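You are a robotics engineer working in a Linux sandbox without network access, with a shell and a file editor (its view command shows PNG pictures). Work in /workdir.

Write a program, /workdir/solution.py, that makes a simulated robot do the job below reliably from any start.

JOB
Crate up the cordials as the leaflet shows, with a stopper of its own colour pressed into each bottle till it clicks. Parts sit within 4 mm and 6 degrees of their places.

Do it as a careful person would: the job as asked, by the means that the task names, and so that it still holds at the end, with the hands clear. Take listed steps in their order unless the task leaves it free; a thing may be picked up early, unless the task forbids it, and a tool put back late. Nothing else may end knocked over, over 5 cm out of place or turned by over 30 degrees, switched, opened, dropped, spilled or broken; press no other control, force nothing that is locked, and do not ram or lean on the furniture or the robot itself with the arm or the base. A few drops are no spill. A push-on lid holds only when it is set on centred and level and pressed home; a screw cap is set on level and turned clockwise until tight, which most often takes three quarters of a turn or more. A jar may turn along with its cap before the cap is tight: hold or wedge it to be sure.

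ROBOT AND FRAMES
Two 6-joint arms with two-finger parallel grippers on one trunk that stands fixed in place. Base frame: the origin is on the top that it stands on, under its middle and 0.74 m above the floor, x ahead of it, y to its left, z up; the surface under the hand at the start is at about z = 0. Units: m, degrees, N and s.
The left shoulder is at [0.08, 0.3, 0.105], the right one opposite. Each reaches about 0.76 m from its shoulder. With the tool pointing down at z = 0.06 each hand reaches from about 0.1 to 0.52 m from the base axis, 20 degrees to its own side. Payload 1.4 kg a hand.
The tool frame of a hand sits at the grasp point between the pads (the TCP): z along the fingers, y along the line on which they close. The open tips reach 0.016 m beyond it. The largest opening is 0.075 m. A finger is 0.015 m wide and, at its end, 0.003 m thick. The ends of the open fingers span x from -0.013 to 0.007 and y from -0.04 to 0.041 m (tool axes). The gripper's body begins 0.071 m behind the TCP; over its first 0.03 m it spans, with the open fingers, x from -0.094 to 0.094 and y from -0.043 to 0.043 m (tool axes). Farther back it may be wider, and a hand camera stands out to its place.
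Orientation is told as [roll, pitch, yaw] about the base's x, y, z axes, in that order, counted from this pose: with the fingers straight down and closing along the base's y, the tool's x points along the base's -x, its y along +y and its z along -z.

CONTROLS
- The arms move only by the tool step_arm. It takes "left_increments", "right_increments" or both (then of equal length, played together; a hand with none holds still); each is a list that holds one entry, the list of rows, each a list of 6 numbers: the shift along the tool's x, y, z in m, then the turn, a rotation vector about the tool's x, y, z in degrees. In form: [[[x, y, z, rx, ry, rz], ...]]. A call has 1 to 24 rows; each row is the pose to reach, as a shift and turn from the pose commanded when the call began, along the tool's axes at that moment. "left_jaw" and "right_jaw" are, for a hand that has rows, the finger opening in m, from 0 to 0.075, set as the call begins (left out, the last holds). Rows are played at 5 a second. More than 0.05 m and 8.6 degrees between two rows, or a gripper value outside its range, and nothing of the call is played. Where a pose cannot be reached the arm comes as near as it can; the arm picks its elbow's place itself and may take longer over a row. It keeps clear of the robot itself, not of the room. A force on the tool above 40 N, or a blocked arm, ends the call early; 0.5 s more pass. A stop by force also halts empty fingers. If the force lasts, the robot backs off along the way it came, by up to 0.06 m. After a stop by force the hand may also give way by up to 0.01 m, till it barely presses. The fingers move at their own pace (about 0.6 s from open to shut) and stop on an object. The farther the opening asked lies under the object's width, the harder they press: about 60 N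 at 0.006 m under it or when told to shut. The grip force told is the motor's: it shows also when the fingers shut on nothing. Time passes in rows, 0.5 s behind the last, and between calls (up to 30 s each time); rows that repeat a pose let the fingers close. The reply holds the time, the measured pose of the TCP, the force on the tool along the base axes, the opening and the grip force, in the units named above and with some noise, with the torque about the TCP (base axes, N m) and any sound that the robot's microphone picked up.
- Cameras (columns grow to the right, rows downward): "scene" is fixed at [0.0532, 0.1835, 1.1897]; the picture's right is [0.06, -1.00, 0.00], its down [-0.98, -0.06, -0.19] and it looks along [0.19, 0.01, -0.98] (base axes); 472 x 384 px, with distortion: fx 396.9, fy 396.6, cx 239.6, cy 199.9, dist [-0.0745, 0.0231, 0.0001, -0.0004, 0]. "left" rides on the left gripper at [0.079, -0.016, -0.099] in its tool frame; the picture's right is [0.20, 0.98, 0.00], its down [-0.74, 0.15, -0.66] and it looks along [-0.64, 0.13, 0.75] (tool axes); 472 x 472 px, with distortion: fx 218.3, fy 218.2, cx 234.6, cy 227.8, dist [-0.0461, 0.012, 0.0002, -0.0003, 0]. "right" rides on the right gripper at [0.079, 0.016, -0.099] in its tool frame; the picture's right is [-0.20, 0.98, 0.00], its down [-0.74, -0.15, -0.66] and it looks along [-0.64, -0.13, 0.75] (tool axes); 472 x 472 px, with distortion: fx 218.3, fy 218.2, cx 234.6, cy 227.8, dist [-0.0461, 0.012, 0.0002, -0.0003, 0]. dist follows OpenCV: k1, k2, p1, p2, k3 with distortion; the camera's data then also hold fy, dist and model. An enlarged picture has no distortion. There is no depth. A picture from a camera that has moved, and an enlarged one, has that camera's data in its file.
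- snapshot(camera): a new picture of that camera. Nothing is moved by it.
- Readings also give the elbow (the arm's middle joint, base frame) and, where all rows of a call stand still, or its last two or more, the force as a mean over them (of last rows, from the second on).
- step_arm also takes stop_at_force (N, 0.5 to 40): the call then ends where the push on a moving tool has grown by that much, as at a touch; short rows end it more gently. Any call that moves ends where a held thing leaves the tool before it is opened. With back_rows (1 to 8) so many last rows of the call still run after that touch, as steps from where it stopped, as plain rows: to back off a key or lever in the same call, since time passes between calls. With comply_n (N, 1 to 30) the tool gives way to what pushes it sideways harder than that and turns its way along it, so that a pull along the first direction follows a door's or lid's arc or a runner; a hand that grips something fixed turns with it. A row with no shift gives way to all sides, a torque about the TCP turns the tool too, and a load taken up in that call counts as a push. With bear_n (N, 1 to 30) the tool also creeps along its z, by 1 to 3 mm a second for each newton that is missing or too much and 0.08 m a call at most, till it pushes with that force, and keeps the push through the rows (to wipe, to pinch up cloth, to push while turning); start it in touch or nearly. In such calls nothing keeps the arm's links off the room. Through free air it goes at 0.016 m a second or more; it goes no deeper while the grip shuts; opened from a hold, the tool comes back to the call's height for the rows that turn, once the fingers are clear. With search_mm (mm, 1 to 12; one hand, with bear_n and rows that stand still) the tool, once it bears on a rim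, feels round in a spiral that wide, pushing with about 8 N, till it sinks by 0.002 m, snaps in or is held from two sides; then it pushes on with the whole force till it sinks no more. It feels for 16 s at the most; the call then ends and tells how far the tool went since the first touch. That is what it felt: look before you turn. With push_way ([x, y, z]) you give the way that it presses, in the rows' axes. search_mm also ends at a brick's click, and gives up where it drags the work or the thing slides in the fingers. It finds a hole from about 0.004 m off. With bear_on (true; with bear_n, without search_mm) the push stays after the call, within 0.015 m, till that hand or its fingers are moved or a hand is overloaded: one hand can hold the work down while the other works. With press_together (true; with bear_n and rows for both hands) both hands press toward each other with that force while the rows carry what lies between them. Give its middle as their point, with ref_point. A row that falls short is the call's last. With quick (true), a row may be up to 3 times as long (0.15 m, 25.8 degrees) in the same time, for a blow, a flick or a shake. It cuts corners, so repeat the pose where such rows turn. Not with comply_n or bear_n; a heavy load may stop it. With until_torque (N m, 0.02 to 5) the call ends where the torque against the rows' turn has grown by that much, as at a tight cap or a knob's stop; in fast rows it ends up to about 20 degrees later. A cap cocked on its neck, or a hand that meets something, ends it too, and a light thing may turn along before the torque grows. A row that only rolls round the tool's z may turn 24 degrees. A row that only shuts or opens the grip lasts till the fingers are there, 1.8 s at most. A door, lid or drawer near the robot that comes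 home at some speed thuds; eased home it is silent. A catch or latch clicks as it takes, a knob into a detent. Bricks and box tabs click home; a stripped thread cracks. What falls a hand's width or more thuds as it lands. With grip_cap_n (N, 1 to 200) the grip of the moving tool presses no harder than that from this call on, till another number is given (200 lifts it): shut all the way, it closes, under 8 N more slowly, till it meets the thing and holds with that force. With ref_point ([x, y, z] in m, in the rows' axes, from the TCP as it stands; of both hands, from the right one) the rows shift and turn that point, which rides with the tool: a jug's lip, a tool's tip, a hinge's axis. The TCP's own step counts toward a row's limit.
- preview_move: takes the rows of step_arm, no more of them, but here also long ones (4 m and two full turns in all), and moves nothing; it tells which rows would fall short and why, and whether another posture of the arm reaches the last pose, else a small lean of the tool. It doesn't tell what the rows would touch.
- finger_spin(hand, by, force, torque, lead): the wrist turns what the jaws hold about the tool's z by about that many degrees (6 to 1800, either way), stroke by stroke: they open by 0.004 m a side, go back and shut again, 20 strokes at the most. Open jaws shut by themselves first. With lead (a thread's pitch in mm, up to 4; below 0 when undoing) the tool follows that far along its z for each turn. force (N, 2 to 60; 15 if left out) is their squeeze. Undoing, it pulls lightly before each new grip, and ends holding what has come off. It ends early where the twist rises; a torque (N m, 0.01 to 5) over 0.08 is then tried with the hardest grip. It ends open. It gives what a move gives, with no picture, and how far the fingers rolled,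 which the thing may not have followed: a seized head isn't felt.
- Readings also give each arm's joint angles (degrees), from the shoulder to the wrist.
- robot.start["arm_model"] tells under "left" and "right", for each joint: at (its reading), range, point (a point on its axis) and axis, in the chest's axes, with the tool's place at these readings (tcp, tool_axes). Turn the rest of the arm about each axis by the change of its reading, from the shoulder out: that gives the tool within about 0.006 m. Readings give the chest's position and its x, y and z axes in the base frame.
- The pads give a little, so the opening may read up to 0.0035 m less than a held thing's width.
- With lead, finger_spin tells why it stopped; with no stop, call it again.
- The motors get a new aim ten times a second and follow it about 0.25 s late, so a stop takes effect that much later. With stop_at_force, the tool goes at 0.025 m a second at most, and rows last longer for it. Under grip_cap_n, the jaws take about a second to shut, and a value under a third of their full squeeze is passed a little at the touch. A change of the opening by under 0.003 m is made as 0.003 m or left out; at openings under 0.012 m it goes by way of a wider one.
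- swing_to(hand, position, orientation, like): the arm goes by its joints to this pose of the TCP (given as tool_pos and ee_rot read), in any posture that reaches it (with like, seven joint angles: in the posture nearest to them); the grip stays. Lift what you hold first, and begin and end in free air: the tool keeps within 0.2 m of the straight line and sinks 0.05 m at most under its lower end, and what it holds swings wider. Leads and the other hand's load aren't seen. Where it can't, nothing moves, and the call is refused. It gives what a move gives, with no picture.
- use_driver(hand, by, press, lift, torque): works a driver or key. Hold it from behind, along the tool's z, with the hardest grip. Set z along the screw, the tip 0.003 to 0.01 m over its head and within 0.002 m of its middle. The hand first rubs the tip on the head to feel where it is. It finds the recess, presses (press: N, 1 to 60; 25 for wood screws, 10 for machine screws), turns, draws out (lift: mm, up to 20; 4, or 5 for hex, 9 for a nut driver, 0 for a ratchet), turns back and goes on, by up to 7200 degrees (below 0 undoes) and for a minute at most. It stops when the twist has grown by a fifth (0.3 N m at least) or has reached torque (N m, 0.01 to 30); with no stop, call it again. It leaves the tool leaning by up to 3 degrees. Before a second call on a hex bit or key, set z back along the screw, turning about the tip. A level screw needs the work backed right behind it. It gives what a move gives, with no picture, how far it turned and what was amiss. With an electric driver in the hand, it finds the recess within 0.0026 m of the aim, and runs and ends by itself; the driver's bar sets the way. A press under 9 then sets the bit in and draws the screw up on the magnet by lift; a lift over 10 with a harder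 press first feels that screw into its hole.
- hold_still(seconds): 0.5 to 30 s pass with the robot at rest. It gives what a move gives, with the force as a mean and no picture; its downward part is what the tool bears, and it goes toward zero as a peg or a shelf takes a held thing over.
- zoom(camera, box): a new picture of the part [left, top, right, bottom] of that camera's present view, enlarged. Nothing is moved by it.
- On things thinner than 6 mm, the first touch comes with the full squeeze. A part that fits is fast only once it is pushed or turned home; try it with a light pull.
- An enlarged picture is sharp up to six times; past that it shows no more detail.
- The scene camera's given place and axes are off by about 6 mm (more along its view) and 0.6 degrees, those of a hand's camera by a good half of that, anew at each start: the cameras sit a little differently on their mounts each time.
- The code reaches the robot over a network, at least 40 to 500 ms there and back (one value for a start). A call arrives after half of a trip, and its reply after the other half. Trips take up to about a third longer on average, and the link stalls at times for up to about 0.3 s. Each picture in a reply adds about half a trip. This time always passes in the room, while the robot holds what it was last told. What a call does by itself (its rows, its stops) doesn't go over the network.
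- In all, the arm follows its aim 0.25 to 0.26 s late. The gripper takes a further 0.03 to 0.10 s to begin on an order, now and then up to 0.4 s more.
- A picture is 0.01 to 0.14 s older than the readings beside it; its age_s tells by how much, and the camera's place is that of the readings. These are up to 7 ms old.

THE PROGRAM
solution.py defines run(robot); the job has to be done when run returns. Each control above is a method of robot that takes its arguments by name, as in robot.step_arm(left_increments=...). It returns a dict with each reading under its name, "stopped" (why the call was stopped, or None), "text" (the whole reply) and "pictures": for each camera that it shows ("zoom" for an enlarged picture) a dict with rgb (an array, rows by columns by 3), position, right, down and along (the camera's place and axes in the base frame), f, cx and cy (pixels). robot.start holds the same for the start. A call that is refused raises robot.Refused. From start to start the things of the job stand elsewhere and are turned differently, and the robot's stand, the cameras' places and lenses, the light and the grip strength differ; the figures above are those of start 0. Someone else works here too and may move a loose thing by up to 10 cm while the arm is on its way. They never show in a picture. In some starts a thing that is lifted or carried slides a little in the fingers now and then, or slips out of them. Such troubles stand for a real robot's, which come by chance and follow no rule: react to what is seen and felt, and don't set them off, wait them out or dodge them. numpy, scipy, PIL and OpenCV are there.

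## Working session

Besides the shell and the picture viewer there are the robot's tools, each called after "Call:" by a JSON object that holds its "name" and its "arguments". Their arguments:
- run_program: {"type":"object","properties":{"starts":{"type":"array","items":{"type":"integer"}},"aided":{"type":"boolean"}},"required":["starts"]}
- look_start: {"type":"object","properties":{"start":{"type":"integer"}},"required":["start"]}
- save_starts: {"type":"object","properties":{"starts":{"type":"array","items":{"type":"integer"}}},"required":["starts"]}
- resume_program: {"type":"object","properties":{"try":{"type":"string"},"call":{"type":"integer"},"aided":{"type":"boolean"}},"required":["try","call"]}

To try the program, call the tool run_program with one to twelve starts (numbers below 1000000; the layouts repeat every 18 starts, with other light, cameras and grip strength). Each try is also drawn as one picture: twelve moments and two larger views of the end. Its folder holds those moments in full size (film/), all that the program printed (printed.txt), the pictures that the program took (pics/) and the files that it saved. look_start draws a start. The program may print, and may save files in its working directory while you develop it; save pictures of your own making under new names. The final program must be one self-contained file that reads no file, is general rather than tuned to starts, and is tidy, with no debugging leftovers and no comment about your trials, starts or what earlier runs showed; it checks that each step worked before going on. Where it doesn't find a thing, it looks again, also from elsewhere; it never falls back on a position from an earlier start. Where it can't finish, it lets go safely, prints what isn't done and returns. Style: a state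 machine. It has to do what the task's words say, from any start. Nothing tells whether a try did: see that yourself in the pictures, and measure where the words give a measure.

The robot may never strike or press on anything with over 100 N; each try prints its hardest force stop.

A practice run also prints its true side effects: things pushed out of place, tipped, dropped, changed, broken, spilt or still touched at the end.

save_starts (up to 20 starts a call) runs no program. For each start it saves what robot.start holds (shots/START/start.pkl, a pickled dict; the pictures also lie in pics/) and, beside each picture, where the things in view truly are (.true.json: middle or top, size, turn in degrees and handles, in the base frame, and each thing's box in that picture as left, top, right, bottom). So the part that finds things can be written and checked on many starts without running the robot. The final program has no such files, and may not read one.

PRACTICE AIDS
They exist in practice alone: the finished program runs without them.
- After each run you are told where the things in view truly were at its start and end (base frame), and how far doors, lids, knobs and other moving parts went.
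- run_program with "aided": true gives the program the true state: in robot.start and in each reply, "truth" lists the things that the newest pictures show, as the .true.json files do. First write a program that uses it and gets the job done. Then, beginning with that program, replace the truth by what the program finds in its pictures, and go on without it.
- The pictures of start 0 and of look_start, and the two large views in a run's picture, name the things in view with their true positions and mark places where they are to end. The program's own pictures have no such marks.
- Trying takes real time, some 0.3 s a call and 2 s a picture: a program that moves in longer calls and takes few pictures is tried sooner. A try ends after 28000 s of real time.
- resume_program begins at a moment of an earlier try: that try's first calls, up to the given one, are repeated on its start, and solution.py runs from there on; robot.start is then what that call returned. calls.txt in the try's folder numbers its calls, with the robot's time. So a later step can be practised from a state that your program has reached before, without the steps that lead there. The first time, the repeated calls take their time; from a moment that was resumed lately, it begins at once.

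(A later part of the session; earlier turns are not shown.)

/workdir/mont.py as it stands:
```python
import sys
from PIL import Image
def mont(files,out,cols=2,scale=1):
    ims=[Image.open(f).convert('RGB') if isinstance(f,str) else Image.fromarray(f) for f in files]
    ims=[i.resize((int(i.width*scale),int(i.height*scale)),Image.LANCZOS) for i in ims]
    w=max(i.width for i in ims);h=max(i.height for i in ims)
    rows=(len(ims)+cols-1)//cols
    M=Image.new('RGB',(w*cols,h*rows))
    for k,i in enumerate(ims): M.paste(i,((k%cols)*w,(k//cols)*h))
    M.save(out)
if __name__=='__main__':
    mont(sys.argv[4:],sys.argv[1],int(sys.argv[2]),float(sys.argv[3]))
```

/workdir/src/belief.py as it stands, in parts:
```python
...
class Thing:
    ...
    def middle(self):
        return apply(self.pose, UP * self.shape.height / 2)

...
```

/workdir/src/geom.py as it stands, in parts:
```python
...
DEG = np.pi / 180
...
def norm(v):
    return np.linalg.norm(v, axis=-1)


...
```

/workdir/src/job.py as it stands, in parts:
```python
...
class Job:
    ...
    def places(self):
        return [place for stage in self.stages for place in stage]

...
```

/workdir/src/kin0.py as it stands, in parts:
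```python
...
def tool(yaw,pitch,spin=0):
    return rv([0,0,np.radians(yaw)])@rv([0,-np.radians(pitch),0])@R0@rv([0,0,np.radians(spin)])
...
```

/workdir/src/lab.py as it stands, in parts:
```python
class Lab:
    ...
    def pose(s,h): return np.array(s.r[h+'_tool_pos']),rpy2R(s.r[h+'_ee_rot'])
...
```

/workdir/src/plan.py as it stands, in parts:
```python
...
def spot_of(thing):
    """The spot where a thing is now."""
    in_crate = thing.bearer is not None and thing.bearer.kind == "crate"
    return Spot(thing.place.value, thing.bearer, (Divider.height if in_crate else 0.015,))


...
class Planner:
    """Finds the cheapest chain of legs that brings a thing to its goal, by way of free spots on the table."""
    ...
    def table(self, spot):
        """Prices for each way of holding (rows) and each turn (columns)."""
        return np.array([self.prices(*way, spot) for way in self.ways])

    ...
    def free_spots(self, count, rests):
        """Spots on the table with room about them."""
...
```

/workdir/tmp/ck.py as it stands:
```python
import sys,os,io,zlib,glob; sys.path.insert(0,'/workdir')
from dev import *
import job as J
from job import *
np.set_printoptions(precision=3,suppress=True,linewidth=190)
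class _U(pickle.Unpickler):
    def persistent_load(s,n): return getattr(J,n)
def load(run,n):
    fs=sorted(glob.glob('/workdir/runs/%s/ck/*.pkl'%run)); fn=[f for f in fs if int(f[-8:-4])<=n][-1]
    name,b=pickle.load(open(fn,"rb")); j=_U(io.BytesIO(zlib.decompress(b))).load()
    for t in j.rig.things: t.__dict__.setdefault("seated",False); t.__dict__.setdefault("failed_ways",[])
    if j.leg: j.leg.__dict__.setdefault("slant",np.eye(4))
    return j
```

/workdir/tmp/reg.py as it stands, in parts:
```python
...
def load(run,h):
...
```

```bash
cd /workdir && ./lg 022_start78 560 870 | grep -v "fit scene 0\|fit right 0\|fit left 0" | cut -c1-150 | grep -v "glide" | head -150
```

```text
 560 go left [-23. 12. -16. -29. 2. 4.] miss [-1.2 -1.9 0.8]
 560 ALIGN
 564 fit left stopper n64 s0.77 err[ 5.6 9.3 -0.7] tilt 0.5/2 | bottle n83 s0.56 err[ 5.3 9.5 -1. ] tilt 0.1/0 miss [-0.6 -2.3 32.8]
 564 fit right stopper n35 s0.44 err[ 5.4 9.1 -0.5] tilt 0.2/2 | bottle n49 s0.48 err[ 5.1 9.3 -1. ] tilt 0.1/0 miss [-0.6 -2.2 33. ]
 564 fit scene stopper n23 s0.49 err[ 5.2 9. -0.4] tilt 0.1/2 | bottle n59 s0.48 err[ 5. 9.1 -1. ] tilt 0.1/0 miss [-0.8 -2.1 33.1]
 571 fit left stopper n62 s0.78 err[ 5.2 9.5 -0.4] tilt 0.8/1 | bottle n64 s0.58 err[ 5.2 9.3 -1. ] tilt 0.1/0 miss [ 0.3 0.2 21.1]
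 571 fit right stopper n33 s0.53 err[ 5.3 9.3 -0.4] tilt 0.8/1 | bottle n55 s0.56 err[ 5.1 9.1 -1. ] tilt 0.1/0 miss [ 0.4 0.2 21.1]
 571 fit scene stopper n19 s0.53 err[ 5.2 9.2 -0.4] tilt 0.7/1 | bottle n52 s0.51 err[ 5. 9. -1.] tilt 0.0/0 miss [ 0.4 0.2 21.1]
 571 LOWER
 577 PRESS
 578 TEXT heard: snap
 578 RELEASE
 581 VERIFY
 584 fit left stopper n52 s0.81 err[4.8 9.8 0. ] tilt 1.2/0
 584 fit right stopper n28 s0.60 err[ 5.3 9.8 -0.3] tilt 1.7/0
 584 fit scene stopper n24 s0.68 err[ 5.5 10. -0.3] tilt 1.7/0
 584 CHOOSE
 584 APPROACH apple stopper [615.6 248. 14.7] left lean 44 [ 0. 0. 27.5] price 1.4 to [436.8 209.7 158. ]
 586 go right [ 89. -9. -7. -45. -39. -41.] miss [ 1.1 -1.4 -2.5]
 587 go left [-14. 42. -54. -30. 34. 45.] miss [-0.6 -4.9 1.6]
 589 fit left 
 590 go left [-14. 48. -32. -44. 34. 45.] miss [ 0.1 -1.6 3.2]
 590 REACH
 592 fit left stopper n75 s0.68 err[ 4.9 9.8 -0.3] tilt 0.0/0
 592 fit scene stopper n11 s0.74 err[ 5.6 10.7 -0.3] tilt 0.0/0
 595 fit left stopper n78 s0.78 err[ 6.9 11.4 -0.3] tilt 0.0/0
 598 GRASP
 599 LIFT
 601 fit left stopper n72 s0.53 err[ 9.3 14.1 -1.1] tilt 2.3/0 miss [ 181. 42. -132.6]
 601 BETTER apple stopper [ 1.7 0.3 -0.5 -0. 1.1 0.3] err[ 9.3 14.1 -1.1] tilt 2.3/0
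 601 fit left stopper n80 s0.60 err[10.6 15.7 -1.7] tilt 3.4/0 miss [ 182.1 43.4 -133.1]
 602 CARRY
 605 go left [-17. -7. 10. -49. 6. 6.] miss [ 1.5 4. -1.3]
 605 ALIGN
 609 fit left stopper n79 s0.62 err[13.1 9. -3.8] tilt 0.4/3 | bottle n61 s0.50 err[ 3.6 9.6 -1. ] tilt 0.0/0 miss [ 3.6 4.6 29.7]
 609 fit right stopper n36 s0.17 err[13.4 9. -3.7] tilt 0.4/3 | bottle n44 s0.47 err[ 3.9 9.6 -1. ] tilt 0.0/0 miss [ 3.6 4.6 29.7]
 609 fit scene stopper n20 s0.20 err[15. 9.3 -3.7] tilt 0.4/3 | bottle n42 s0.63 err[ 5.6 9.8 -1. ] tilt 0.0/0 miss [ 3.4 4.6 29.8]
 614 fit left stopper n80 s0.63 err[14.2 9.5 -3.5] tilt 0.1/4 | bottle n54 s0.45 err[ 5.8 9.7 -1. ] tilt 0.0/0 miss [-0.6 0.8 21. ]
 614 fit right stopper n36 s0.17 err[14.4 9.6 -3.5] tilt 0.1/4 | bottle n37 s0.62 err[ 5.8 9.9 -1. ] tilt 0.0/0 miss [-0.4 0.8 21. ]
 614 fit scene stopper n20 s0.18 err[14.2 9.3 -3.5] tilt 0.1/4 | bottle n33 s0.63 err[ 5.5 9.6 -1. ] tilt 0.0/0 miss [-0.3 0.8 21. ]
 617 LOWER
 661 TROUBLE the apple stopper does not go into its place
 661 RECOVER
 661 LIFT
 665 fit left stopper n80 s0.58 err[14. 8.9 -3.2] tilt 0.3/3 | bottle n51 s0.52 err[ 4.5 9.5 -1. ] tilt 0.0/0 miss [-0.4 -1.6 25.3]
 665 fit right stopper n39 s0.12 err[13.9 8.9 -3.2] tilt 0.3/3 | bottle n42 s0.57 err[ 4.5 9.5 -1. ] tilt 0.0/0 miss [-0.5 -1.5 25.3]
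 665 fit scene stopper n20 s0.12 err[14. 8.9 -3.2] tilt 0.3/3 | bottle n37 s0.54 err[ 4.6 9.5 -1. ] tilt 0.0/0 miss [-0.5 -1.5 25.3]
 665 BETTER apple stopper [-4.1 -0.3 0.6 -0.3 1.5 -0.2] err[14. 8.9 -3.2] tilt 0.3/3
 665 fit left stopper n82 s0.57 err[13.6 8.9 -3.2] tilt 0.3/3 | bottle n51 s0.52 err[ 4.5 9.5 -1. ] tilt 0.0/0 miss [-0.7 -1.6 25.3]
 665 fit right stopper n39 s0.13 err[13.6 8.9 -3.1] tilt 0.3/3 | bottle n42 s0.57 err[ 4.5 9.5 -1. ] tilt 0.0/0 miss [-0.8 -1.6 25.3]
 665 fit scene stopper n20 s0.13 err[13.6 8.9 -3.1] tilt 0.3/3 | bottle n37 s0.54 err[ 4.6 9.5 -1. ] tilt 0.0/0 miss [-0.9 -1.6 25.3]
 666 CARRY
 667 go left [-17. -7. 10. -49. 6. 6.] miss [-0.3 -1.5 -1.6]
 667 ALIGN
 671 fit left stopper n81 s0.59 err[14.3 9.3 -3.1] tilt 0.1/3 | bottle n56 s0.53 err[ 4.3 9.1 -1. ] tilt 0.0/0 miss [ 0.1 -0.8 30.4]
 671 fit right stopper n37 s0.16 err[14.4 9.4 -3.1] tilt 0.1/3 | bottle n42 s0.61 err[ 4.5 9.2 -1. ] tilt 0.0/0 miss [-0. -0.8 30.4]
 671 fit scene stopper n20 s0.13 err[14.5 9.4 -3. ] tilt 0.1/3 | bottle n42 s0.55 err[ 4.8 9.2 -1. ] tilt 0.0/0 miss [-0.2 -0.8 30.5]
 677 fit left stopper n80 s0.60 err[14.1 10.1 -3.5] tilt 0.1/3 | bottle n49 s0.45 err[ 5.2 9.3 -1. ] tilt 0.0/0 miss [-1.1 -0.2 21. ]
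 677 fit right stopper n36 s0.18 err[14.1 9.8 -3.5] tilt 0.1/3 | bottle n35 s0.62 err[ 5.1 9.1 -1. ] tilt 0.0/0 miss [-0.9 -0.3 21. ]
 677 fit scene stopper n20 s0.14 err[13.9 9.7 -3.5] tilt 0.1/3 | bottle n35 s0.60 err[ 4.9 9. -1. ] tilt 0.0/0 miss [-0.9 -0.3 21. ]
 683 LOWER
 725 TROUBLE the apple stopper does not go into its place
 725 RECOVER
 725 LIFT
 729 fit left stopper n80 s0.58 err[14. 9. -3.2] tilt 0.2/4 | bottle n49 s0.45 err[ 3.9 10. -1. ] tilt 0.0/0 miss [ 2.1 -3. 26.3]
 729 fit right stopper n37 s0.16 err[13.9 9. -3.2] tilt 0.2/4 | bottle n41 s0.59 err[ 4. 10. -1.] tilt 0.0/0 miss [ 2. -3. 26.3]
 729 fit scene stopper n20 s0.24 err[14. 9. -3.2] tilt 0.2/4 | bottle n36 s0.45 err[ 4.1 10. -1. ] tilt 0.0/0 miss [ 2. -3. 26.3]
 730 CARRY
 731 go left [-17. -7. 10. -49. 6. 5.] miss [ 0.4 -2.8 -0.3]
 731 ALIGN
 735 fit left stopper n80 s0.58 err[14.3 9.8 -3.6] tilt 0.1/4 | bottle n56 s0.54 err[ 4.5 10.3 -1. ] tilt 0.0/0 miss [-0.1 -2.5 31.9]
 735 fit right stopper n37 s0.16 err[14.4 9.6 -3.5] tilt 0.1/4 | bottle n41 s0.66 err[ 4.6 10.1 -1. ] tilt 0.0/0 miss [-0.2 -2.5 32. ]
 735 fit scene stopper n20 s0.21 err[14.4 9.4 -3.5] tilt 0.1/4 | bottle n42 s0.54 err[ 4.9 10. -1. ] tilt 0.0/0 miss [-0.4 -2.5 32. ]
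 742 fit left stopper n80 s0.59 err[14.5 8.9 -3.5] tilt 0.2/3 | bottle n44 s0.47 err[ 4.6 9.1 -1. ] tilt 0.0/0 miss [-0.1 1.8 19. ]
 742 fit right stopper n36 s0.18 err[14.5 9.1 -3.5] tilt 0.2/3 | bottle n33 s0.64 err[ 4.4 9.4 -1. ] tilt 0.0/0 miss [ 0.2 1.7 19. ]
 742 fit scene stopper n20 s0.11 err[14.7 9.2 -3.4] tilt 0.2/3 | bottle n31 s0.57 err[ 4.7 9.5 -1. ] tilt 0.0/0 miss [-0. 1.7 19. ]
 745 LOWER
 789 TROUBLE the apple stopper does not go into its place
 789 RECOVER
 789 LIFT
 793 fit left stopper n79 s0.56 err[14. 9.2 -3.6] tilt 0.1/4 | bottle n51 s0.50 err[ 3.7 9.5 -1. ] tilt 0.0/0 miss [-0.7 -3.3 24.9]
 793 fit right stopper n36 s0.16 err[14. 9.2 -3.6] tilt 0.1/4 | bottle n41 s0.63 err[ 3.8 9.5 -1. ] tilt 0.0/0 miss [-0.8 -3.3 24.9]
 793 fit scene stopper n21 s0.25 err[13.3 9.3 -3.5] tilt 0.1/4 | bottle n35 s0.47 err[ 3.9 9.5 -1. ] tilt 0.0/0 miss [-1.6 -3.2 25. ]
 794 CARRY
 797 go left [-15. 45. -26. -50. 37. 44.] miss [ 0.4 -4. 1.6]
 797 ALIGN
 801 fit left stopper n77 s0.62 err[10.6 16. -2.8] tilt 0.4/4 miss [ 0. -4.1 33.5]
 801 fit scene stopper n9 s0.64 err[ 9.7 15. -3.9] tilt 0.4/4 miss [-0.9 -5.1 32.4]
 806 fit left stopper n80 s0.54 err[ 9.7 15.1 -3.1] tilt 0.3/4 miss [ 0.1 1.2 19.2]
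 806 fit scene stopper n9 s0.69 err[ 9. 14.6 -3.6] tilt 0.3/4 miss [-0.5 0.7 18.7]
 808 LOWER
 815 RELEASE
 818 VERIFY
 820 fit left stopper n76 s0.78 err[ 6.1 10.7 -0.3] tilt 0.0/0
 820 fit scene stopper n15 s0.62 err[ 5.7 10.5 -0.3] tilt 0.0/0
 820 CHOOSE
 820 APPROACH apple stopper [612.7 246.5 14.7] left lean 44 [ 0. 0. 27.5] price 2.8 to [438.1 208.6 158. ]
 822 go left [-14. 43. -57. -27. 34. 45.] miss [ 0.6 -2.7 -4.7]
 824 fit left 
 825 go left [-14. 47. -31. -44. 34. 45.] miss [-0.9 -1.5 3.6]
 825 REACH
 826 TRUTH NEW yellow stopper [614. 164. 15.] -133.0 180
 827 fit left stopper n71 s0.10 err[-1.3 82.6 -0.3] tilt 0.0/180
 827 fit scene stopper n13 s0.01 err[-1.3 82.6 -0.3] tilt 0.0/180
 827 NEG apple stopper left seen 1.00 match -1.00 n71 s0.10 err[-1.3 82.6 -0.3] tilt 0.0/180
 827 NEG apple stopper scene seen 0.58 match -1.00 n13 s0.01 err[-1.3 82.6 -0.3] tilt 0.0/180
 827 LOST apple stopper [612.7 246.6 14.7]
 827 TROUBLE the apple stopper is not where it was
 827 RECOVER
 829 SEARCH
 837 fit scene 
 837 FOUND apple stopper scene [609.1 159.7 14.5] err[-4.9 -4.3 -0.5] tilt 0.0/180
 838 fit scene stopper n25 s0.56 err[-6.5 -5.6 -0.5] tilt 0.0/180
 846 fit scene stopper n16 s0.54 err[-6.4 -5.5 -0.5] tilt 0.0/180
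 849 NEG apple stopper left seen 1.00 match -0.52 n16 s0.12 err[-6.4 -5.4 -0.5] tilt 0.0/180
 851 fit left stopper n47 s0.05 err[-6.4 -5.4 -0.5] tilt 0.0/180
 851 fit scene stopper n25 s0.47 err[-7.2 -5.5 -0.5] tilt 0.0/180
 851 BETTER apple stopper [-0.3 0.5 -0. -0. -0. -0. ] err[-7.2 -5.5 -0.5] tilt 0.0/180
 851 fit left stopper n38 s0.05 err[-7.4 -5. -0.5] tilt 0.0/180
 851 fit scene stopper n25 s0.50 err[-7.4 -4.7 -0.5] tilt 0.0/180
 851 NEG apple stopper left seen 1.00 match -0.51 n38 s0.05 err[-7.4 -4.7 -0.5] tilt 0.0/180
 851 LOST apple stopper [606.6 159.3 14.5]
 851 FOUND apple stopper left [610.3 177.5 14.5] err[-3.7 13.5 -0.5] tilt 0.0/180
 858 NEG apple stopper right seen 1.00 match -0.35 n16 s0.08 err[-3.7 13.5 -0.5] tilt 0.0/180
 860 fit right stopper n34 s0.13 err[-3.7 13.5 -0.5] tilt 0.0/180
 860 fit scene stopper n25 s0.30 err[-0.9 10.5 -0.5] tilt 0.0/180
 860 BETTER apple stopper [ 6. -1.4 29. -1.8 -179. 1.9] err[-0.9 10.5 -0.5] tilt 0.0/180
 860 fit right stopper n44 s0.58 err[ 3.5 7.4 -0.5] tilt 176.0/180
 860 fit scene stopper n34 s0.62 err[ 4.5 7.9 -0.5] tilt 176.1/180
 864 CHOOSE
 864 APPROACH apple stopper [196.6 122.9 14.8] left lean 28 [ 0. 0. 26.4] price 0.7 to [438.2 208.6 158. ]
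 865 go right [ 26. 27. -50. -8. 32. 78.] miss [-0.1 -1.6 -0.3]
 866 go left [-61. -16. 5. -9. 20. 44.] miss [ 3. -2. 0.9]
 869 go left [-61. -20. 45. -44. 20. 45.] miss [-1.1 -0.2 -0.1]
 869 REACH
```

```bash
cd /workdir && cat > tmp/t32.py <<'EOF'
from t11 import *
run,n,name,xy=('022_start81',775,'apple stopper',(.191,.009))
j=load(run,n); t=min([t for t in j.rig.things if t.name==name],key=lambda t:norm(t.middle[:2]-xy)); t.found=True
pl=Planner(j.rig,t)
lean=lambda h: round(np.arctan2(h.tool[0,2],-h.tool[2,2])/DEG)
st=pl.table(spot_of(t)).min(1)
print('start',[(a.hand[0],lean(h),round(p,1)) for (a,h),p in zip(pl.ways,st) if np.isfinite(p)])
goal=[p for p in j.places() if not p.thing][0]
g=pl.table(goal).min(1)
print('goal',[(a.hand[0],lean(h),round(p,1)) for (a,h),p in zip(pl.ways,g) if np.isfinite(p)])
for s in pl.free_spots(10,t.shape.rests[:2]):
    g=pl.table(s).min(1)
    print(s.pose[:3,3]*1e3,s.pose[:3,2],[(a.hand[0],lean(h),round(p,1)) for (a,h),p in zip(pl.ways,g) if np.isfinite(p)])
print(len(pl.ways),[lean(h) for a,h in pl.ways if a.hand=='left'])
EOF
./py tmp/t32.py; cat dev.py | head -80
```

```text
start [('l', -135, np.float64(2.2)), ('l', -155, np.float64(2.3)), ('l', 155, np.float64(2.0)), ('l', 180, np.float64(2.8)), ('r', -135, np.float64(1.8)), ('r', -155, np.float64(1.9)), ('r', 155, np.float64(2.5)), ('r', 180, np.float64(2.6))]
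goal [('l', -40, np.float64(3.7)), ('l', -25, np.float64(3.8)), ('l', 20, np.float64(0.9)), ('l', 28, np.float64(0.1)), ('l', 36, np.float64(0.1)), ('l', 44, np.float64(0.2)), ('l', 52, np.float64(0.4)), ('l', 60, np.float64(3.7)), ('l', -55, np.float64(3.7)), ('l', 70, np.float64(3.7)), ('l', 80, np.float64(3.8)), ('l', 90, np.float64(4.1)), ('r', 52, np.float64(0.2)), ('r', 60, np.float64(3.4)), ('r', 70, np.float64(4.8)), ('r', 80, np.float64(5.0)), ('r', 90, np.float64(5.8))]
[420.5 -49.6   0. ] [0. 0. 1.] [('l', -40, np.float64(2.0)), ('l', -25, np.float64(0.4)), ('l', -12, np.float64(0.7)), ('l', 20, np.float64(0.0)), ('l', 28, np.float64(0.0)), ('l', 36, np.float64(0.0)), ('l', 44, np.float64(0.0)), ('l', 52, np.float64(0.6)), ('r', -40, np.float64(2.0)), ('r', -25, np.float64(0.3)), ('r', -12, np.float64(0.3)), ('r', 0, np.float64(0.3)), ('r', 10, np.float64(0.0)), ('r', 20, np.float64(0.0)), ('r', 28, np.float64(0.0)), ('r', 36, np.float64(0.0)), ('r', 44, np.float64(0.0)), ('r', 52, np.float64(0.6))]
[166.1 197.6  15. ] [-0.5  0.8  0. ] [('l', 0, np.float64(0.9)), ('l', 0, np.float64(1.9)), ('l', -110, np.float64(3.3)), ('r', 0, np.float64(2.3)), ('r', 115, np.float64(3.4)), ('r', 128, np.float64(1.8))]
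[255.7  14.7   0. ] [0. 0. 1.] [('l', -40, np.float64(1.8)), ('l', -25, np.float64(0.2)), ('l', -12, np.float64(0.1)), ('l', 0, np.float64(0.0)), ('l', 10, np.float64(0.0)), ('l', 20, np.float64(0.0)), ('l', 28, np.float64(0.0)), ('l', 36, np.float64(0.0)), ('l', 44, np.float64(0.0)), ('l', 52, np.float64(0.6)), ('r', -40, np.float64(1.9)), ('r', -25, np.float64(0.3)), ('r', -12, np.float64(0.2)), ('r', 0, np.float64(0.1)), ('r', 10, np.float64(0.0)), ('r', 20, np.float64(0.0)), ('r', 28, np.float64(0.0)), ('r', 36, np.float64(0.0)), ('r', 44, np.float64(0.0)), ('r', 52, np.float64(0.6))]
[167.8 284.   15. ] [-0.2 -1.   0. ] [('l', 60, np.float64(2.6)), ('l', 70, np.float64(3.4)), ('l', 80, np.float64(3.0))]
[ 433.2 -133.1    0. ] [0. 0. 1.] [('l', -40, np.float64(3.0)), ('l', 36, np.float64(0.0)), ('l', 44, np.float64(0.0)), ('l', 52, np.float64(0.6)), ('r', -40, np.float64(1.9)), ('r', -25, np.float64(0.3)), ('r', -12, np.float64(0.2)), ('r', 0, np.float64(0.1)), ('r', 10, np.float64(0.0)), ('r', 20, np.float64(0.0)), ('r', 28, np.float64(0.0)), ('r', 36, np.float64(0.0)), ('r', 44, np.float64(0.0)), ('r', 52, np.float64(0.6))]
[366.4 -40.7  15. ] [ 0.4 -0.9  0. ] [('l', 0, np.float64(1.3)), ('l', 0, np.float64(1.5)), ('l', 102, np.float64(1.1)), ('l', 115, np.float64(1.4)), ('l', 128, np.float64(1.6)), ('l', 140, np.float64(3.4)), ('r', 0, np.float64(0.7)), ('r', -40, np.float64(4.0)), ('r', 60, np.float64(1.8)), ('r', -55, np.float64(2.0)), ('r', -70, np.float64(1.5)), ('r', -90, np.float64(0.9)), ('r', -110, np.float64(1.8)), ('r', 70, np.float64(1.5)), ('r', 80, np.float64(1.3)), ('r', 90, np.float64(1.0)), ('r', 102, np.float64(1.4)), ('r', 115, np.float64(2.5))]
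[504.3 124.5   0. ] [0. 0. 1.] [('l', -40, np.float64(2.0)), ('l', -25, np.float64(0.5)), ('l', -12, np.float64(1.1)), ('l', 0, np.float64(2.8)), ('l', 10, np.float64(0.5)), ('l', 20, np.float64(0.1)), ('l', 28, np.float64(1.0)), ('l', 36, np.float64(0.9)), ('l', 44, np.float64(0.8)), ('l', 52, np.float64(1.1)), ('r', 52, np.float64(1.1))]
[ 205.5 -269.1   15. ] [-0.9  0.5  0. ] [('l', 0, np.float64(3.1)), ('r', 0, np.float64(1.9)), ('r', -70, np.float64(3.5)), ('r', -90, np.float64(1.0)), ('r', -110, np.float64(1.3)), ('r', -122, np.float64(2.1))]
[326.7 426.3   0. ] [0. 0. 1.] [('l', -40, np.float64(1.8)), ('l', -25, np.float64(0.2)), ('l', -12, np.float64(0.1)), ('l', 0, np.float64(0.0)), ('l', 10, np.float64(0.0)), ('l', 20, np.float64(0.0)), ('l', 28, np.float64(0.0)), ('l', 36, np.float64(0.0)), ('l', 44, np.float64(0.0)), ('l', 52, np.float64(0.6))]
[ 526.7 -209.3   15. ] [-0.5  0.9  0. ] [('l', -40, np.float64(4.0)), ('r', 0, np.float64(1.0)), ('r', -40, np.float64(3.9)), ('r', 60, np.float64(1.8)), ('r', -55, np.float64(1.9)), ('r', -70, np.float64(1.5)), ('r', -90, np.float64(2.6)), ('r', -110, np.float64(4.5)), ('r', 70, np.float64(1.6)), ('r', 80, np.float64(1.3)), ('r', 90, np.float64(1.5)), ('r', 102, np.float64(3.9))]
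58 [0, 0, -40, -25, -12, 0, 10, 20, 28, 36, 44, 52, 60, -55, -70, -90, -110, -122, -135, -155, 70, 80, 90, 102, 115, 128, 140, 155, 180]
import sys;sys.path.insert(0,'/workdir/src')
import numpy as np, cv2, pickle, json, glob
from scipy.spatial.transform import Rotation as Rot
from mont import mont
np.set_printoptions(precision=4,suppress=True,linewidth=170)
def camR(p):
    R=np.array([p['right'],p['down'],p['along']]).T
    u,_,vt=np.linalg.svd(R); return u@vt
def proj(p,X,R=None,t=None):
    R=camR(p) if R is None else R; t=np.array(p['position']) if t is None else t
    Y=(np.atleast_2d(X)-t)@R
    z=np.maximum(Y[:,2],1e-3);x=Y[:,0]/z;y=Y[:,1]/z
    if p.get('dist') is not None:
        k1,k2,p1,p2,_=p['dist']; r2=np.minimum(x*x+y*y,3); d=1+k1*r2+k2*r2*r2
        x,y=x*d+2*p1*x*y+p2*(r2+2*x*x),y*d+p1*(r2+2*y*y)+2*p2*x*y
    return np.c_[p['f']*x+p['cx'],p.get('fy',p['f'])*y+p['cy']]
def Rz(d):
    return Rot.from_euler('z',d,degrees=True).as_matrix()
def box_edges(c,size,yaw):
    s=np.array(size)/2; V=np.array([[i,j,k] for i in(-1,1) for j in(-1,1) for k in(-1,1)])*s
    V=V@Rz(yaw).T+c
    return [(V[a],V[b]) for a in range(8) for b in range(a) if bin(a^b).count('1')==1]
def draw(img,p,segs,col=(0,255,0),R=None,t=None,sc=1):
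    for a,b in segs:
        X=a+np.linspace(0,1,12)[:,None]*(b-a)
        uv=(proj(p,X,R,t)+0.5)*sc-0.5
        if np.abs(uv).max()<5000: cv2.polylines(img,[np.round(uv*16).astype(np.int32)],False,col,1,cv2.LINE_AA,4)
def circle(c,r,n=16):
    a=np.linspace(0,2*np.pi,n+1); P=np.c_[r*np.cos(a),r*np.sin(a),0*a]+c
    return list(zip(P[:-1],P[1:]))
def truth(i):
    T={}
    for c in ['scene','left','right']:
        for x in json.load(open(f'/workdir/shots/{i}/pics/000_{c}.true.json'))['things']:
            T[(x['name'],tuple(x['centre']))]=x
    return list(T.values())
def truth_segs(T):
    S=[]
    for x in T:
        c=np.array(x['centre'])
        if 'stopper' in x['name']: S+=circle([c[0],c[1],0.029],0.015)
        elif 'bottle' in x['name']: S+=circle([c[0],c[1],0.165],0.013)+circle([c[0],c[1],0.0],0.026)
        elif 'leaf' not in x['name']: S+=box_edges(c,x['size'],x['yaw'])
    return S
def pics(run):
    log=pickle.load(open(glob.glob(f'/workdir/runs/{run}')[0]+'/log.pkl','rb')); out=[]; last=log[0][2]
    for n,kw,r in log:
        if 'left_tool_pos' in r: last=r
        if n=='start': continue
        for k,p in r['pictures'].items():
            p=dict(p); p['cam']=kw.get('camera',k); p['r']=last; p['zoom']=k=='zoom'; out.append(p)
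    return log,out
def overlay(view,outlines,sc=2,r=1.0):
    from geom import inv
    im=cv2.resize(view.rgb,None,fx=sc,fy=sc,interpolation=cv2.INTER_CUBIC)
    C,J=view.camera()
    for o in outlines:
        o.linearise(C,J); o.match(1)
        for u,t in zip((o.uv+.5)*sc-.5,o.trust):
            cv2.circle(im,tuple(np.round(u*16).astype(int)),int(16*r),(0,255,0) if t>.4 else (0,80,255),-1,cv2.LINE_AA,4)
    return im
FLAV=dict(purple='plum',yellow='apple',pink='rhubarb',plum='plum',apple='apple',rhubarb='rhubarb')
def ortho(view,O,U,V,ur,vr,res=1e-4,grid=.005):
    us=np.arange(ur[0],ur[1],res);vs=np.arange(vr[1],vr[0],-res)
    X=np.array(O)+us[None,:,None]*np.array(U)+vs[:,None,None]*np.array(V)
    uv=view.pixels(X.reshape(-1,3)).reshape(len(vs),len(us),2).astype(np.float32)
    im=cv2.remap(view.rgb,uv,None,cv2.INTER_CUBIC); im=np.clip(im*1.25,0,255).astype(np.uint8); ov=im.copy()
    for u in np.arange(np.ceil(ur[0]/grid),ur[1]/grid)*grid:
        x=int(round((u-ur[0])/res));cv2.line(ov,(x,0),(x,len(vs)),(0,255,255),1);cv2.putText(im,'%d'%round(u*1e3),(x+1,10),0,.35,(0,255,255))
    for v in np.arange(np.ceil(vr[0]/grid),vr[1]/grid)*grid:
        y=int(round((vr[1]-v)/res));cv2.line(ov,(0,y),(len(us),y),(0,255,255),1);cv2.putText(im,'%d'%round(v*1e3),(0,y-1),0,.35,(0,255,255))
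    return cv2.addWeighted(im,.7,ov,.3,0)
def row(ims,out):
    h=max(i.shape[0] for i in ims);im=np.concatenate([np.pad(i,((0,h-i.shape[0]),(0,0),(0,0))) for i in ims],1)
    if out: cv2.imwrite(out,im[...,::-1])
    return im
def col(ims,out):
    w=max(i.shape[1] for i in ims);im=np.concatenate([np.pad(i,((0,0),(0,w-i.shape[1]),(0,0))) for i in ims],0)
    if out: cv2.imwrite(out,im[...,::-1])
    return im
```

```bash
cd /workdir && cat src/survey.py
```

```text
from rig import *

# ---------------------------------------------------------------- finding things in a view

TABLE = np.array([[0.0, 0.8], [-0.72, 0.72]])
TABLE_POINTS = corners(np.arange(0.06, 0.77, 0.03), np.arange(-0.66, 0.67, 0.03), [0.0])


def stitched(tiles):
    """One view from enlarged parts of the same camera's picture."""
    focal = tiles[0].focal[0]
    low = np.min([-tile.centre * focal / tile.focal for tile in tiles], 0)
    high = np.max([(tile.size - 1 - tile.centre) * focal / tile.focal for tile in tiles], 0)
    width, height = (high - low).astype(int)
    rgb = np.zeros((height, width, 3), np.uint8)
    for tile in tiles:
        scale = focal / tile.focal[0]
        shift = np.c_[scale * np.eye(2), -tile.centre * scale - low]
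        cv2.warpAffine(tile.rgb, shift, (width, height), rgb, cv2.INTER_LINEAR, cv2.BORDER_TRANSPARENT)
    return View({"rgb": rgb, "f": focal, "cx": -low[0], "cy": -low[1]}, tiles[0].camera)


class Cover:
    """The pixels of a view that show neither the robot nor a thing that was struck out."""

    def __init__(self, view, balls):
        self.view, self.back = view, inv(view.camera()[0])
        self.open = view.rgb.any(2).astype(np.uint8)
        Y = apply(self.back, balls[:, :3])
        for uv, y, radius in zip(view.project(Y), Y, balls[:, 3]):
            if y[2] > max(radius, 0.4 * norm(y)):
                size = view.focal[0] * (radius + 0.004) * norm(y) / y[2] ** 2
                cv2.circle(self.open, (int(uv[0]), int(uv[1])), int(size), 0, -1)

    def strike(self, thing, grown=0.004):
        for solid in thing.shape.solids:
            Y = apply(self.back @ thing.pose, solid.corners + grown * unit(solid.corners - solid.corners.mean(0)))
            Y = Y[Y[:, 2] > 0.02]
            if len(Y) > 2:
                uv = np.clip(self.view.project(Y), -5000, 5000).astype(np.int32)
                cv2.fillConvexPoly(self.open, cv2.convexHull(uv), 0)

    def at(self, image, uv):
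        u, v = np.moveaxis(np.clip(uv + 0.5, 0, self.view.size - 1).astype(int), -1, 0)
        return image[v, u]

    def sample(self, image, uv):
        """Values of an image at the pixels uv; zero where these are covered or outside."""
        return self.at(image, uv) * self.at(self.open, uv) * self.view.shows(uv)


class Paints(Cover):
    """Finds bottles and stoppers by their colours, which are told against that of the table's wood."""

    def __init__(self, view, rig):
        super().__init__(view, rig.balls())
        log = cv2.GaussianBlur(np.log(view.rgb.astype(np.float32) + 10), (0, 0), 0.8)
        Y = apply(self.back, TABLE_POINTS)
        uv = view.project(Y[Y[:, 2] > 0.05])
        uv = uv[self.sample(self.open, uv) > 0].astype(int)
        wood = np.r_[rig.woods.get(view.camera, np.zeros((0, 3))), log[uv[:, 1], uv[:, 0]]][:6000]
        rig.woods[view.camera] = wood
        red, green, blue = np.moveaxis(log - np.float32(np.median(wood if len(wood) else log[0], 0)), -1, 0)
        yellow = (green - blue) - 1.3 * (red - green)
        reddish = np.minimum(-yellow - 0.42, red - green) + 0.35 * np.maximum(red, 0)
        dark, purple = -0.53 - red + 0.7 * (blue - green), blue - 1.7 * red - 0.6
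        white = np.minimum(np.minimum(blue - red - 0.22, red + 0.7), 0.35 - np.abs(yellow))
        tests = {"apple bottle": [yellow - 0.3], "apple stopper": [yellow - 0.3],
                 "plum bottle": [reddish, dark], "plum stopper": [reddish, dark, purple + 0.1],
                 "rhubarb bottle": [reddish, 0.12 - dark], "white": [white],
                 "rhubarb stopper": [reddish, np.maximum(0.12 - dark, 0), 0.1 - purple]}
        self.maps = {name: np.clip(np.maximum(np.min(values, 0), np.minimum(white, 0)) / 0.1, -1, 1)
                     for name, values in tests.items()}

    def judge(self, thing, poses):
        """For each pose: the area of the thing's paint that the view bears out, and the area that should show."""
        patches, M = thing.shape.patches, self.back @ poses
        Y = apply(M, patches[:, :3])
        normals = patches[:, 3:6] @ np.swapaxes(M[:, :3, :3], 1, 2)
        areas = np.maximum(-(normals * unit(Y)).sum(-1), 0) * (Y[..., 2] > 0.03) + 1e-12
        uv, colour, whole = self.view.project(Y), self.maps[thing.name], areas.sum(1)
        values = np.where(patches[:, 6] > 0, self.sample(self.maps["white"], uv), self.sample(colour, uv))
        middle = np.einsum("np,npi->ni", areas, uv) / whole[:, None]
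        scatter = np.einsum("np,npi,npj->nij", areas / whole[:, None], uv - middle[:, None], uv - middle[:, None])
        ring = circle(3.2, 0, np.arange(12) * np.pi / 6)[:, :2]
        halo = middle[:, None] + ring @ np.swapaxes(np.linalg.cholesky(scatter + 0.1 * np.eye(2)), 1, 2)
        spill = np.maximum(2 * self.sample(colour, halo), self.sample(self.maps["white"], halo) / 2).clip(0).mean(1)
        return (areas * values).sum(1) - spill * whole, whole

    def agreement(self, thing, things, balls):
        """The share of a thing's paint that is in sight, and how far that part matches, from -1 to 1."""
        patches, eye = thing.shape.patches, inv(self.back)[:3, 3]
        X = apply(thing.pose, patches[:, :3])
        normals = patches[:, 3:6] @ thing.pose[:3, :3].T
        areas = np.maximum((normals * unit(eye - X)).sum(1), 0)
        uv = self.view.project(apply(self.back, X))
        others = [other for other in things if other is not thing]
        seen = areas * ~hidden(eye, X, others, balls) * self.view.clear(apply(self.back, X))
        values = np.where(patches[:, 6] > 0, *(self.at(self.maps[paint], uv) for paint in ("white", thing.name)))
        lit = seen * (0.4 + np.maximum(normals[:, 2], 0))
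        return seen.sum() / areas.sum(), lit @ values / (lit.sum() + 1e-12)

    def search(self, thing, rest, rng):
        """The best pose for a thing that rests in this way, with the two areas for it."""
        v, u = np.nonzero((self.maps[thing.name] > 0.5) & (self.open > 0))
        count, lying = 900, rest[2, 2] ** 2 < 0.99
        if len(u) < 12:
            return None
        pick, eye = rng.integers(len(u), size=count), inv(self.back)[:3, 3]
        rays, yaws = self.view.rays(np.c_[u[pick], v[pick]]), rng.uniform(-np.pi, np.pi, count) * lying
        points = apply(rest, rng.choice(thing.shape.patches[thing.shape.patches[:, 6] == 0, :3], count))
        points = (turn(2, yaws)[:, :3, :3] @ points[..., None])[..., 0]
        places = eye + rays * ((points[:, 2] - eye[2]) / np.minimum(rays[:, 2], -1e-3))[:, None] - points
        tries = np.c_[places[:, :2], yaws]
        for size in thing.shape.radius * np.array([0.3, 0.15, 0.08, 0.04, 0]):
            tries = tries[((tries[:, :2] > TABLE[:, 0]) & (tries[:, :2] < TABLE[:, 1])).all(1)]
            if not len(tries):
                return None
            shown, whole = self.judge(thing, flat_pose(*tries.T) @ rest)
            order = np.argsort(-shown)[:25]
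            best, areas = tries[order], (shown[order[0]], whole[order[0]])
            noise = rng.normal(size=(200, 3)) * size * [1, 1, 2 * lying / thing.shape.radius]
            tries = np.r_[best, best[(len(best) * rng.random(200) ** 2).astype(int)] + noise]
        return (flat_pose(*best[0]) @ rest, *areas)


class Marks:
    """Finds a wooden thing or the leaflet by its level edges, on a map of the table for each height."""
    CELL, BINS, BORDER = 0.003, 24, 0.24

    def __init__(self, paints):
        self.paints, self.view, self.levels, self.channels = paints, paints.view, {}, {}
        self.axes = [np.arange(low - self.BORDER + 1.75 * self.CELL, high + self.BORDER + 0.01, 4 * self.CELL)
                     for low, high in TABLE]

    def pixels(self, z):
        """Where each place of a map of half cells lies in the view, and whether it can be seen."""
        Y = apply(self.paints.back, np.stack(np.broadcast_arrays(self.axes[0][:, None], self.axes[1], z), -1))
        uv = np.where(Y[..., 2:] > 0.05, self.view.project(Y), -1e4).astype(np.float32)
        uv = cv2.resize(uv, None, fx=8, fy=8)
        return uv, cv2.erode(cv2.remap(self.paints.open, uv, None, cv2.INTER_NEAREST), np.ones((5, 5)))

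    def level(self, z, change):
        if (z, change) not in self.levels:
            uv, seen = self.pixels(z)
            image = cv2.remap(self.view.log @ np.float32(change), uv, None, cv2.INTER_LINEAR)
            image = cv2.GaussianBlur(image, (0, 0), 0.7) - cv2.GaussianBlur(image, (0, 0), 3)
            self.levels[z, change] = (*np.gradient(image), seen)
        return self.levels[z, change]

    def paper(self, z):
        if z not in self.channels:
            uv, seen = self.pixels(z)
            white = cv2.blur(cv2.remap(self.paints.maps["white"], uv, None, cv2.INTER_NEAREST), (13, 13))
            self.channels[z] = np.where(seen, np.clip(white + 0.7, 0, 1), np.float32(0.3))[::2, ::2].copy()
        return self.channels[z]

    def channel(self, z, change, way):
        """How well each place shows an edge that faces this way."""
        if not any(change):
            return np.maximum(*(self.channel(z, tuple(LIGHTER), (way + k) % self.BINS) for k in (0, self.BINS // 2)))
        if (z, change, way) not in self.channels:
            (gx, gy, seen), angle = self.level(z, change), 2 * np.pi * way / self.BINS
            c, s = np.float32([np.cos(angle), np.sin(angle)])
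            slope = np.maximum(gx * c + gy * s - 1.5 * np.abs(gy * c - gx * s), 0)
            merit = np.where(seen, cv2.dilate(slope / (slope + 0.03), np.ones((3, 3))), np.float32(0.2))
            self.channels[z, change, way] = merit[::2, ::2].copy()
        return self.channels[z, change, way]

    def search(self, marks, count=4):
        """The best few poses for a set of edge samples."""
        found, pad = [], round(self.BORDER / self.CELL)
        rows, columns = ((TABLE[:, 1] - TABLE[:, 0]) / self.CELL).astype(int) - 1
        step = 0.006 / norm(marks[:, :2]).max()
        for yaw in np.arange(-np.pi, np.pi, step):
            T, total = turn(2, yaw), np.zeros((rows, columns), np.float32)
            cells = np.round(apply(T, marks[:, :3])[:, :2] / self.CELL).astype(int) + pad
            across = apply(T, np.where(marks[:, 9:].any(1)[:, None], marks[:, 6:9], np.cross(UP, marks[:, 3:6])))
            ways = np.round(np.arctan2(across[:, 1], across[:, 0]) * self.BINS / 2 / np.pi).astype(int) % self.BINS
            for (i, j), way, mark in zip(cells, ways, marks):
                z = round(mark[2], 3)
                merit = self.channel(z, tuple(mark[9:]), way) if mark[3:6].any() else self.paper(z)
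                total += merit[i:i + rows, j:j + columns]
            cell = np.unravel_index(total.argmax(), total.shape)
            found.append((total[cell] / len(marks), flat_pose(*(TABLE[:, 0] + self.CELL * np.array(cell)), yaw)))
        best = []
        for merit, T in sorted(found, key=lambda entry: -entry[0]):
            if all(np.abs(T - other).max() > 0.2 or norm((T - other)[:3, 3]) > 0.02 for _, other in best):
                best.append((merit, T))
        return best[:count]


class Survey:
    """The things of the job, and the search for those whose places are not known."""

    def __init__(self, rig):
        self.rig, belief = rig, rig.belief
        self.furniture = [Thing(belief, shape.__name__.lower(), shape()) for shape in (Leaflet, Crate, Rack, Block)]
        self.leaflet, self.crate, self.rack = self.furniture[:3]
        self.dividers = [Thing(belief, "long divider", Divider(0.171, (-Crate.row, Crate.row), True))]
        self.dividers += [Thing(belief, "short divider", Divider(0.112, (0,), False)) for _ in range(2)]
        for divider, y in zip(self.dividers, (Rack.pitch, 0, -Rack.pitch)):
            divider.put(pose((0, y, Rack.floor)), spread([0.002, 0.0005, 0.0002], np.radians([1, 0.1, 0.3])), self.rack)
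        self.bottles = [Thing(belief, "bottle", Bottle(flavour), flavour) for flavour in HUES for _ in range(2)]
        self.stoppers = [Thing(belief, "stopper", Stopper(flavour), flavour) for flavour in HUES for _ in range(2)]
        rig.things = self.furniture + self.dividers + self.bottles + self.stoppers
        self.chances = np.exp(-norm(TABLE_POINTS - [0.35, 0, 0]) ** 4 / 0.6 ** 4)
        self.unproven, self.refuted, self.losses = set(), [], []

    def loose(self):
        """The things that the job still needs and that stand on the table by themselves."""
        racked = any(divider.bearer is self.rack for divider in self.dividers)
        things = [self.crate] + [self.rack] * racked + self.bottles + self.stoppers
        return [thing for thing in things if thing.bearer is None]

    def missing(self):
        return [thing for thing in self.loose() if not thing.found]

    def lose(self, thing):
        """Gives up the belief in a thing's pose. It is likeliest to be found near where it was."""
        self.chances += np.exp(-norm(TABLE_POINTS - thing.middle * [1, 1, 0]) ** 2 / 0.15 ** 2) + 0.05
        self.refuted += [(thing.name, thing.middle)] * (thing in self.unproven)
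        self.losses.append((thing.name, thing.middle))
        self.unproven.discard(thing)
        thing.put(thing.pose, 0)
        thing.found = False

    def often_lost(self, thing):
        """Whether a thing was more than once lost from where it is, only to be found there again."""
        return sum(name == thing.name and norm(place - thing.middle) < 0.025 for name, place in self.losses) > 1

    def family(self, thing):
        """A thing and all that rides on it."""
        return [other for other in self.rig.things if other.found and other.rides_on(thing)]

    def whole_scene(self):
        """The scene camera's view of the table, put together from enlarged parts."""
        lens = self.rig.lenses["scene"]
        middles = [lens.size * (u, v) for u in (0.2, 0.5, 0.8) for v in (0.2, 0.5, 0.8)]
        uv = lens.pixels(TABLE_POINTS)
        return stitched([self.rig.picture("scene", middle, 0.2 * lens.size[0]) for middle in middles
                         if (np.abs(uv - middle) < 0.17 * lens.size).all(1).any()])

    @staticmethod
    def suppose(thing, T, scale):
        """Takes a thing to be at a pose, with so much of the usual doubt."""
        thing.put(T, spread([0, 0, 0.0001], np.radians([0.05, 0.05, 0])), thing.bearer)
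        thing.loosen(scale)

    def trial(self, thing, T, scale, views):
        """Fits a guess to some views and takes it back. Returns the trust in each sample, and the fitted pose."""
        saved, found = self.rig.belief.save(), thing.found
        self.suppose(thing, T, scale)
        trust = [outline.trust for view in views for outline in self.rig.fit(view, self.family(thing)).values()]
        T, thing.found = thing.pose, found
        self.rig.belief.restore(saved)
        return np.concatenate(trust + [[0]]), T

    @staticmethod
    def likenesses(thing):
        """Other poses in which a bottle or stopper on the table would look much the same from afar."""
        shape, T = thing.shape, thing.pose
        if thing.bearer or thing.kind != "stopper" and T[2, 2] > 0.9:
            return []
        if thing.kind == "bottle":
            return [pose(apply(T, UP * 0.0695)) @ turn(2, np.pi) @ pose(-apply(T, UP * 0.0695)) @ T]
        head, yaws = UP * 0.022, np.arange(12) * np.pi / 6
        poses = [turn(2, yaw) @ rest for rest in shape.rests for yaw in (yaws if abs(rest[2, 2]) < 0.9 else [0])]
        return [pose((apply(T, head) - apply(M, head)) * [1, 1, 0]) @ M for M in poses]

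    @staticmethod
    def slides(thing):
        """Poses of a held thing after it has slid down between the pads."""
        across = thing.bearer.pose[:3, 1]
        aside = np.cross(across, UP)
        return [pose(np.cross(across, aside) * down + aside * side) @ thing.pose
                for down in (0.009, 0.018, 0.027) for side in (-0.01, 0, 0.01)]

    def accept(self, thing, T, view):
        """Takes a guess, which tells nothing about the camera that it was made with."""
        covariance = self.rig.belief.covariance.copy()
        self.suppose(thing, T, 0.4)
        self.rig.fit(view, self.family(thing))
        self.rig.belief.covariance = covariance
        self.suppose(thing, thing.pose, 1)
        thing.place.loosen(spread([0.04, 0.04, 0], 0), inv(thing.pose) @ pose(thing.middle))
        self.rig.fit(view, self.family(thing), search=False)
        self.unproven.add(thing)

    def vacant(self, thing, T):
        """Whether nothing known stands where the thing's middle would be, and it was not lost from just there."""
        middle = apply(T, UP * thing.shape.height / 2)[None]
        if any(name == thing.name and norm(place - middle[0]) < 0.012 for name, place in self.refuted):
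            return False
        return all(other.shape.distance(apply(inv(other.pose), middle))[0] > 0 and norm(other.middle - middle[0]) > 0.02
                   for other in self.rig.known() if other is not thing)

    def find_furniture(self, thing, paints):
        edges = thing.shape.marks(0.02)
        for divider in self.dividers:
            if divider.bearer is thing:
                M = divider.place.value
                edges += [np.c_[apply(M, e[:, :3]), e[:, 3:6] @ M[:3, :3].T, e[:, 6:9] @ M[:3, :3].T, e[:, 9:]]
                          for e in divider.shape.marks(0.015)[::2]]
        edges = np.concatenate(edges)
        edges[:, 2] = np.round(edges[:, 2] / 0.002) * 0.002
        guesses = [T for merit, T in Marks(paints).search(edges) if merit > 0.6 and self.vacant(thing, T)]
        trials = [(self.trial(thing, T, 0.4, [paints.view])[0], T) for T in guesses]
        trials = [(trust.sum(), T) for trust, T in trials if trust.sum() > 25 and trust.mean() > 0.5]
        if trials:
            self.accept(thing, max(trials, key=lambda trial: trial[0])[1], paints.view)

    def guesses(self, thing, paints):
        """Poses in which the thing may rest, each with how much its paint and its edges speak for it."""
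        for T, shown, whole in filter(None, [paints.search(thing, rest, self.rig.rng) for rest in thing.shape.rests]):
            if shown > 0.25 * whole and self.vacant(thing, T):
                fallen, support = T[2, 2] < 0.9, self.trial(thing, T, 0.4, [paints.view])[0].mean()
                yield shown * (1 - 0.15 * fallen) * np.clip(shown / whole + 3 * support - 1.3 - 0.3 * fallen, 0, 0.5), T

    def find_painted(self, things, paints):
        """Finds missing bottles or stoppers, the most telling first."""
        best = {}
        while True:
            wanted = {thing.flavour: thing for thing in things if not thing.found}
            for flavour in sorted(wanted.keys() - best.keys()):
                guesses = self.guesses(wanted[flavour], paints)
                best[flavour] = max(guesses, key=lambda guess: guess[0], default=(0, None))
            flavour = max(wanted, key=lambda name: best[name][0], default=None)
            if flavour is None or not best[flavour][0]:
                return
            thing, T = wanted[flavour], best.pop(flavour)[1]
            if self.vacant(thing, T):
                self.accept(thing, T, paints.view)
                paints.strike(thing)

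    def search(self, paints):
        """Looks for all that is missing in a view."""
        for thing in self.furniture:
            if not thing.found:
                self.find_furniture(thing, paints)
        for thing in self.rig.known():
            if thing.flavour or thing is self.leaflet:
                paints.strike(thing)
        for things in (self.bottles, self.stoppers):
            self.find_painted(things, paints)
        Y = apply(paints.back, TABLE_POINTS)
        seen = (Y[:, 2] > 0.05) & (paints.sample(paints.open, paints.view.project(Y)) > 0)
        self.chances[seen] *= 0.4
```

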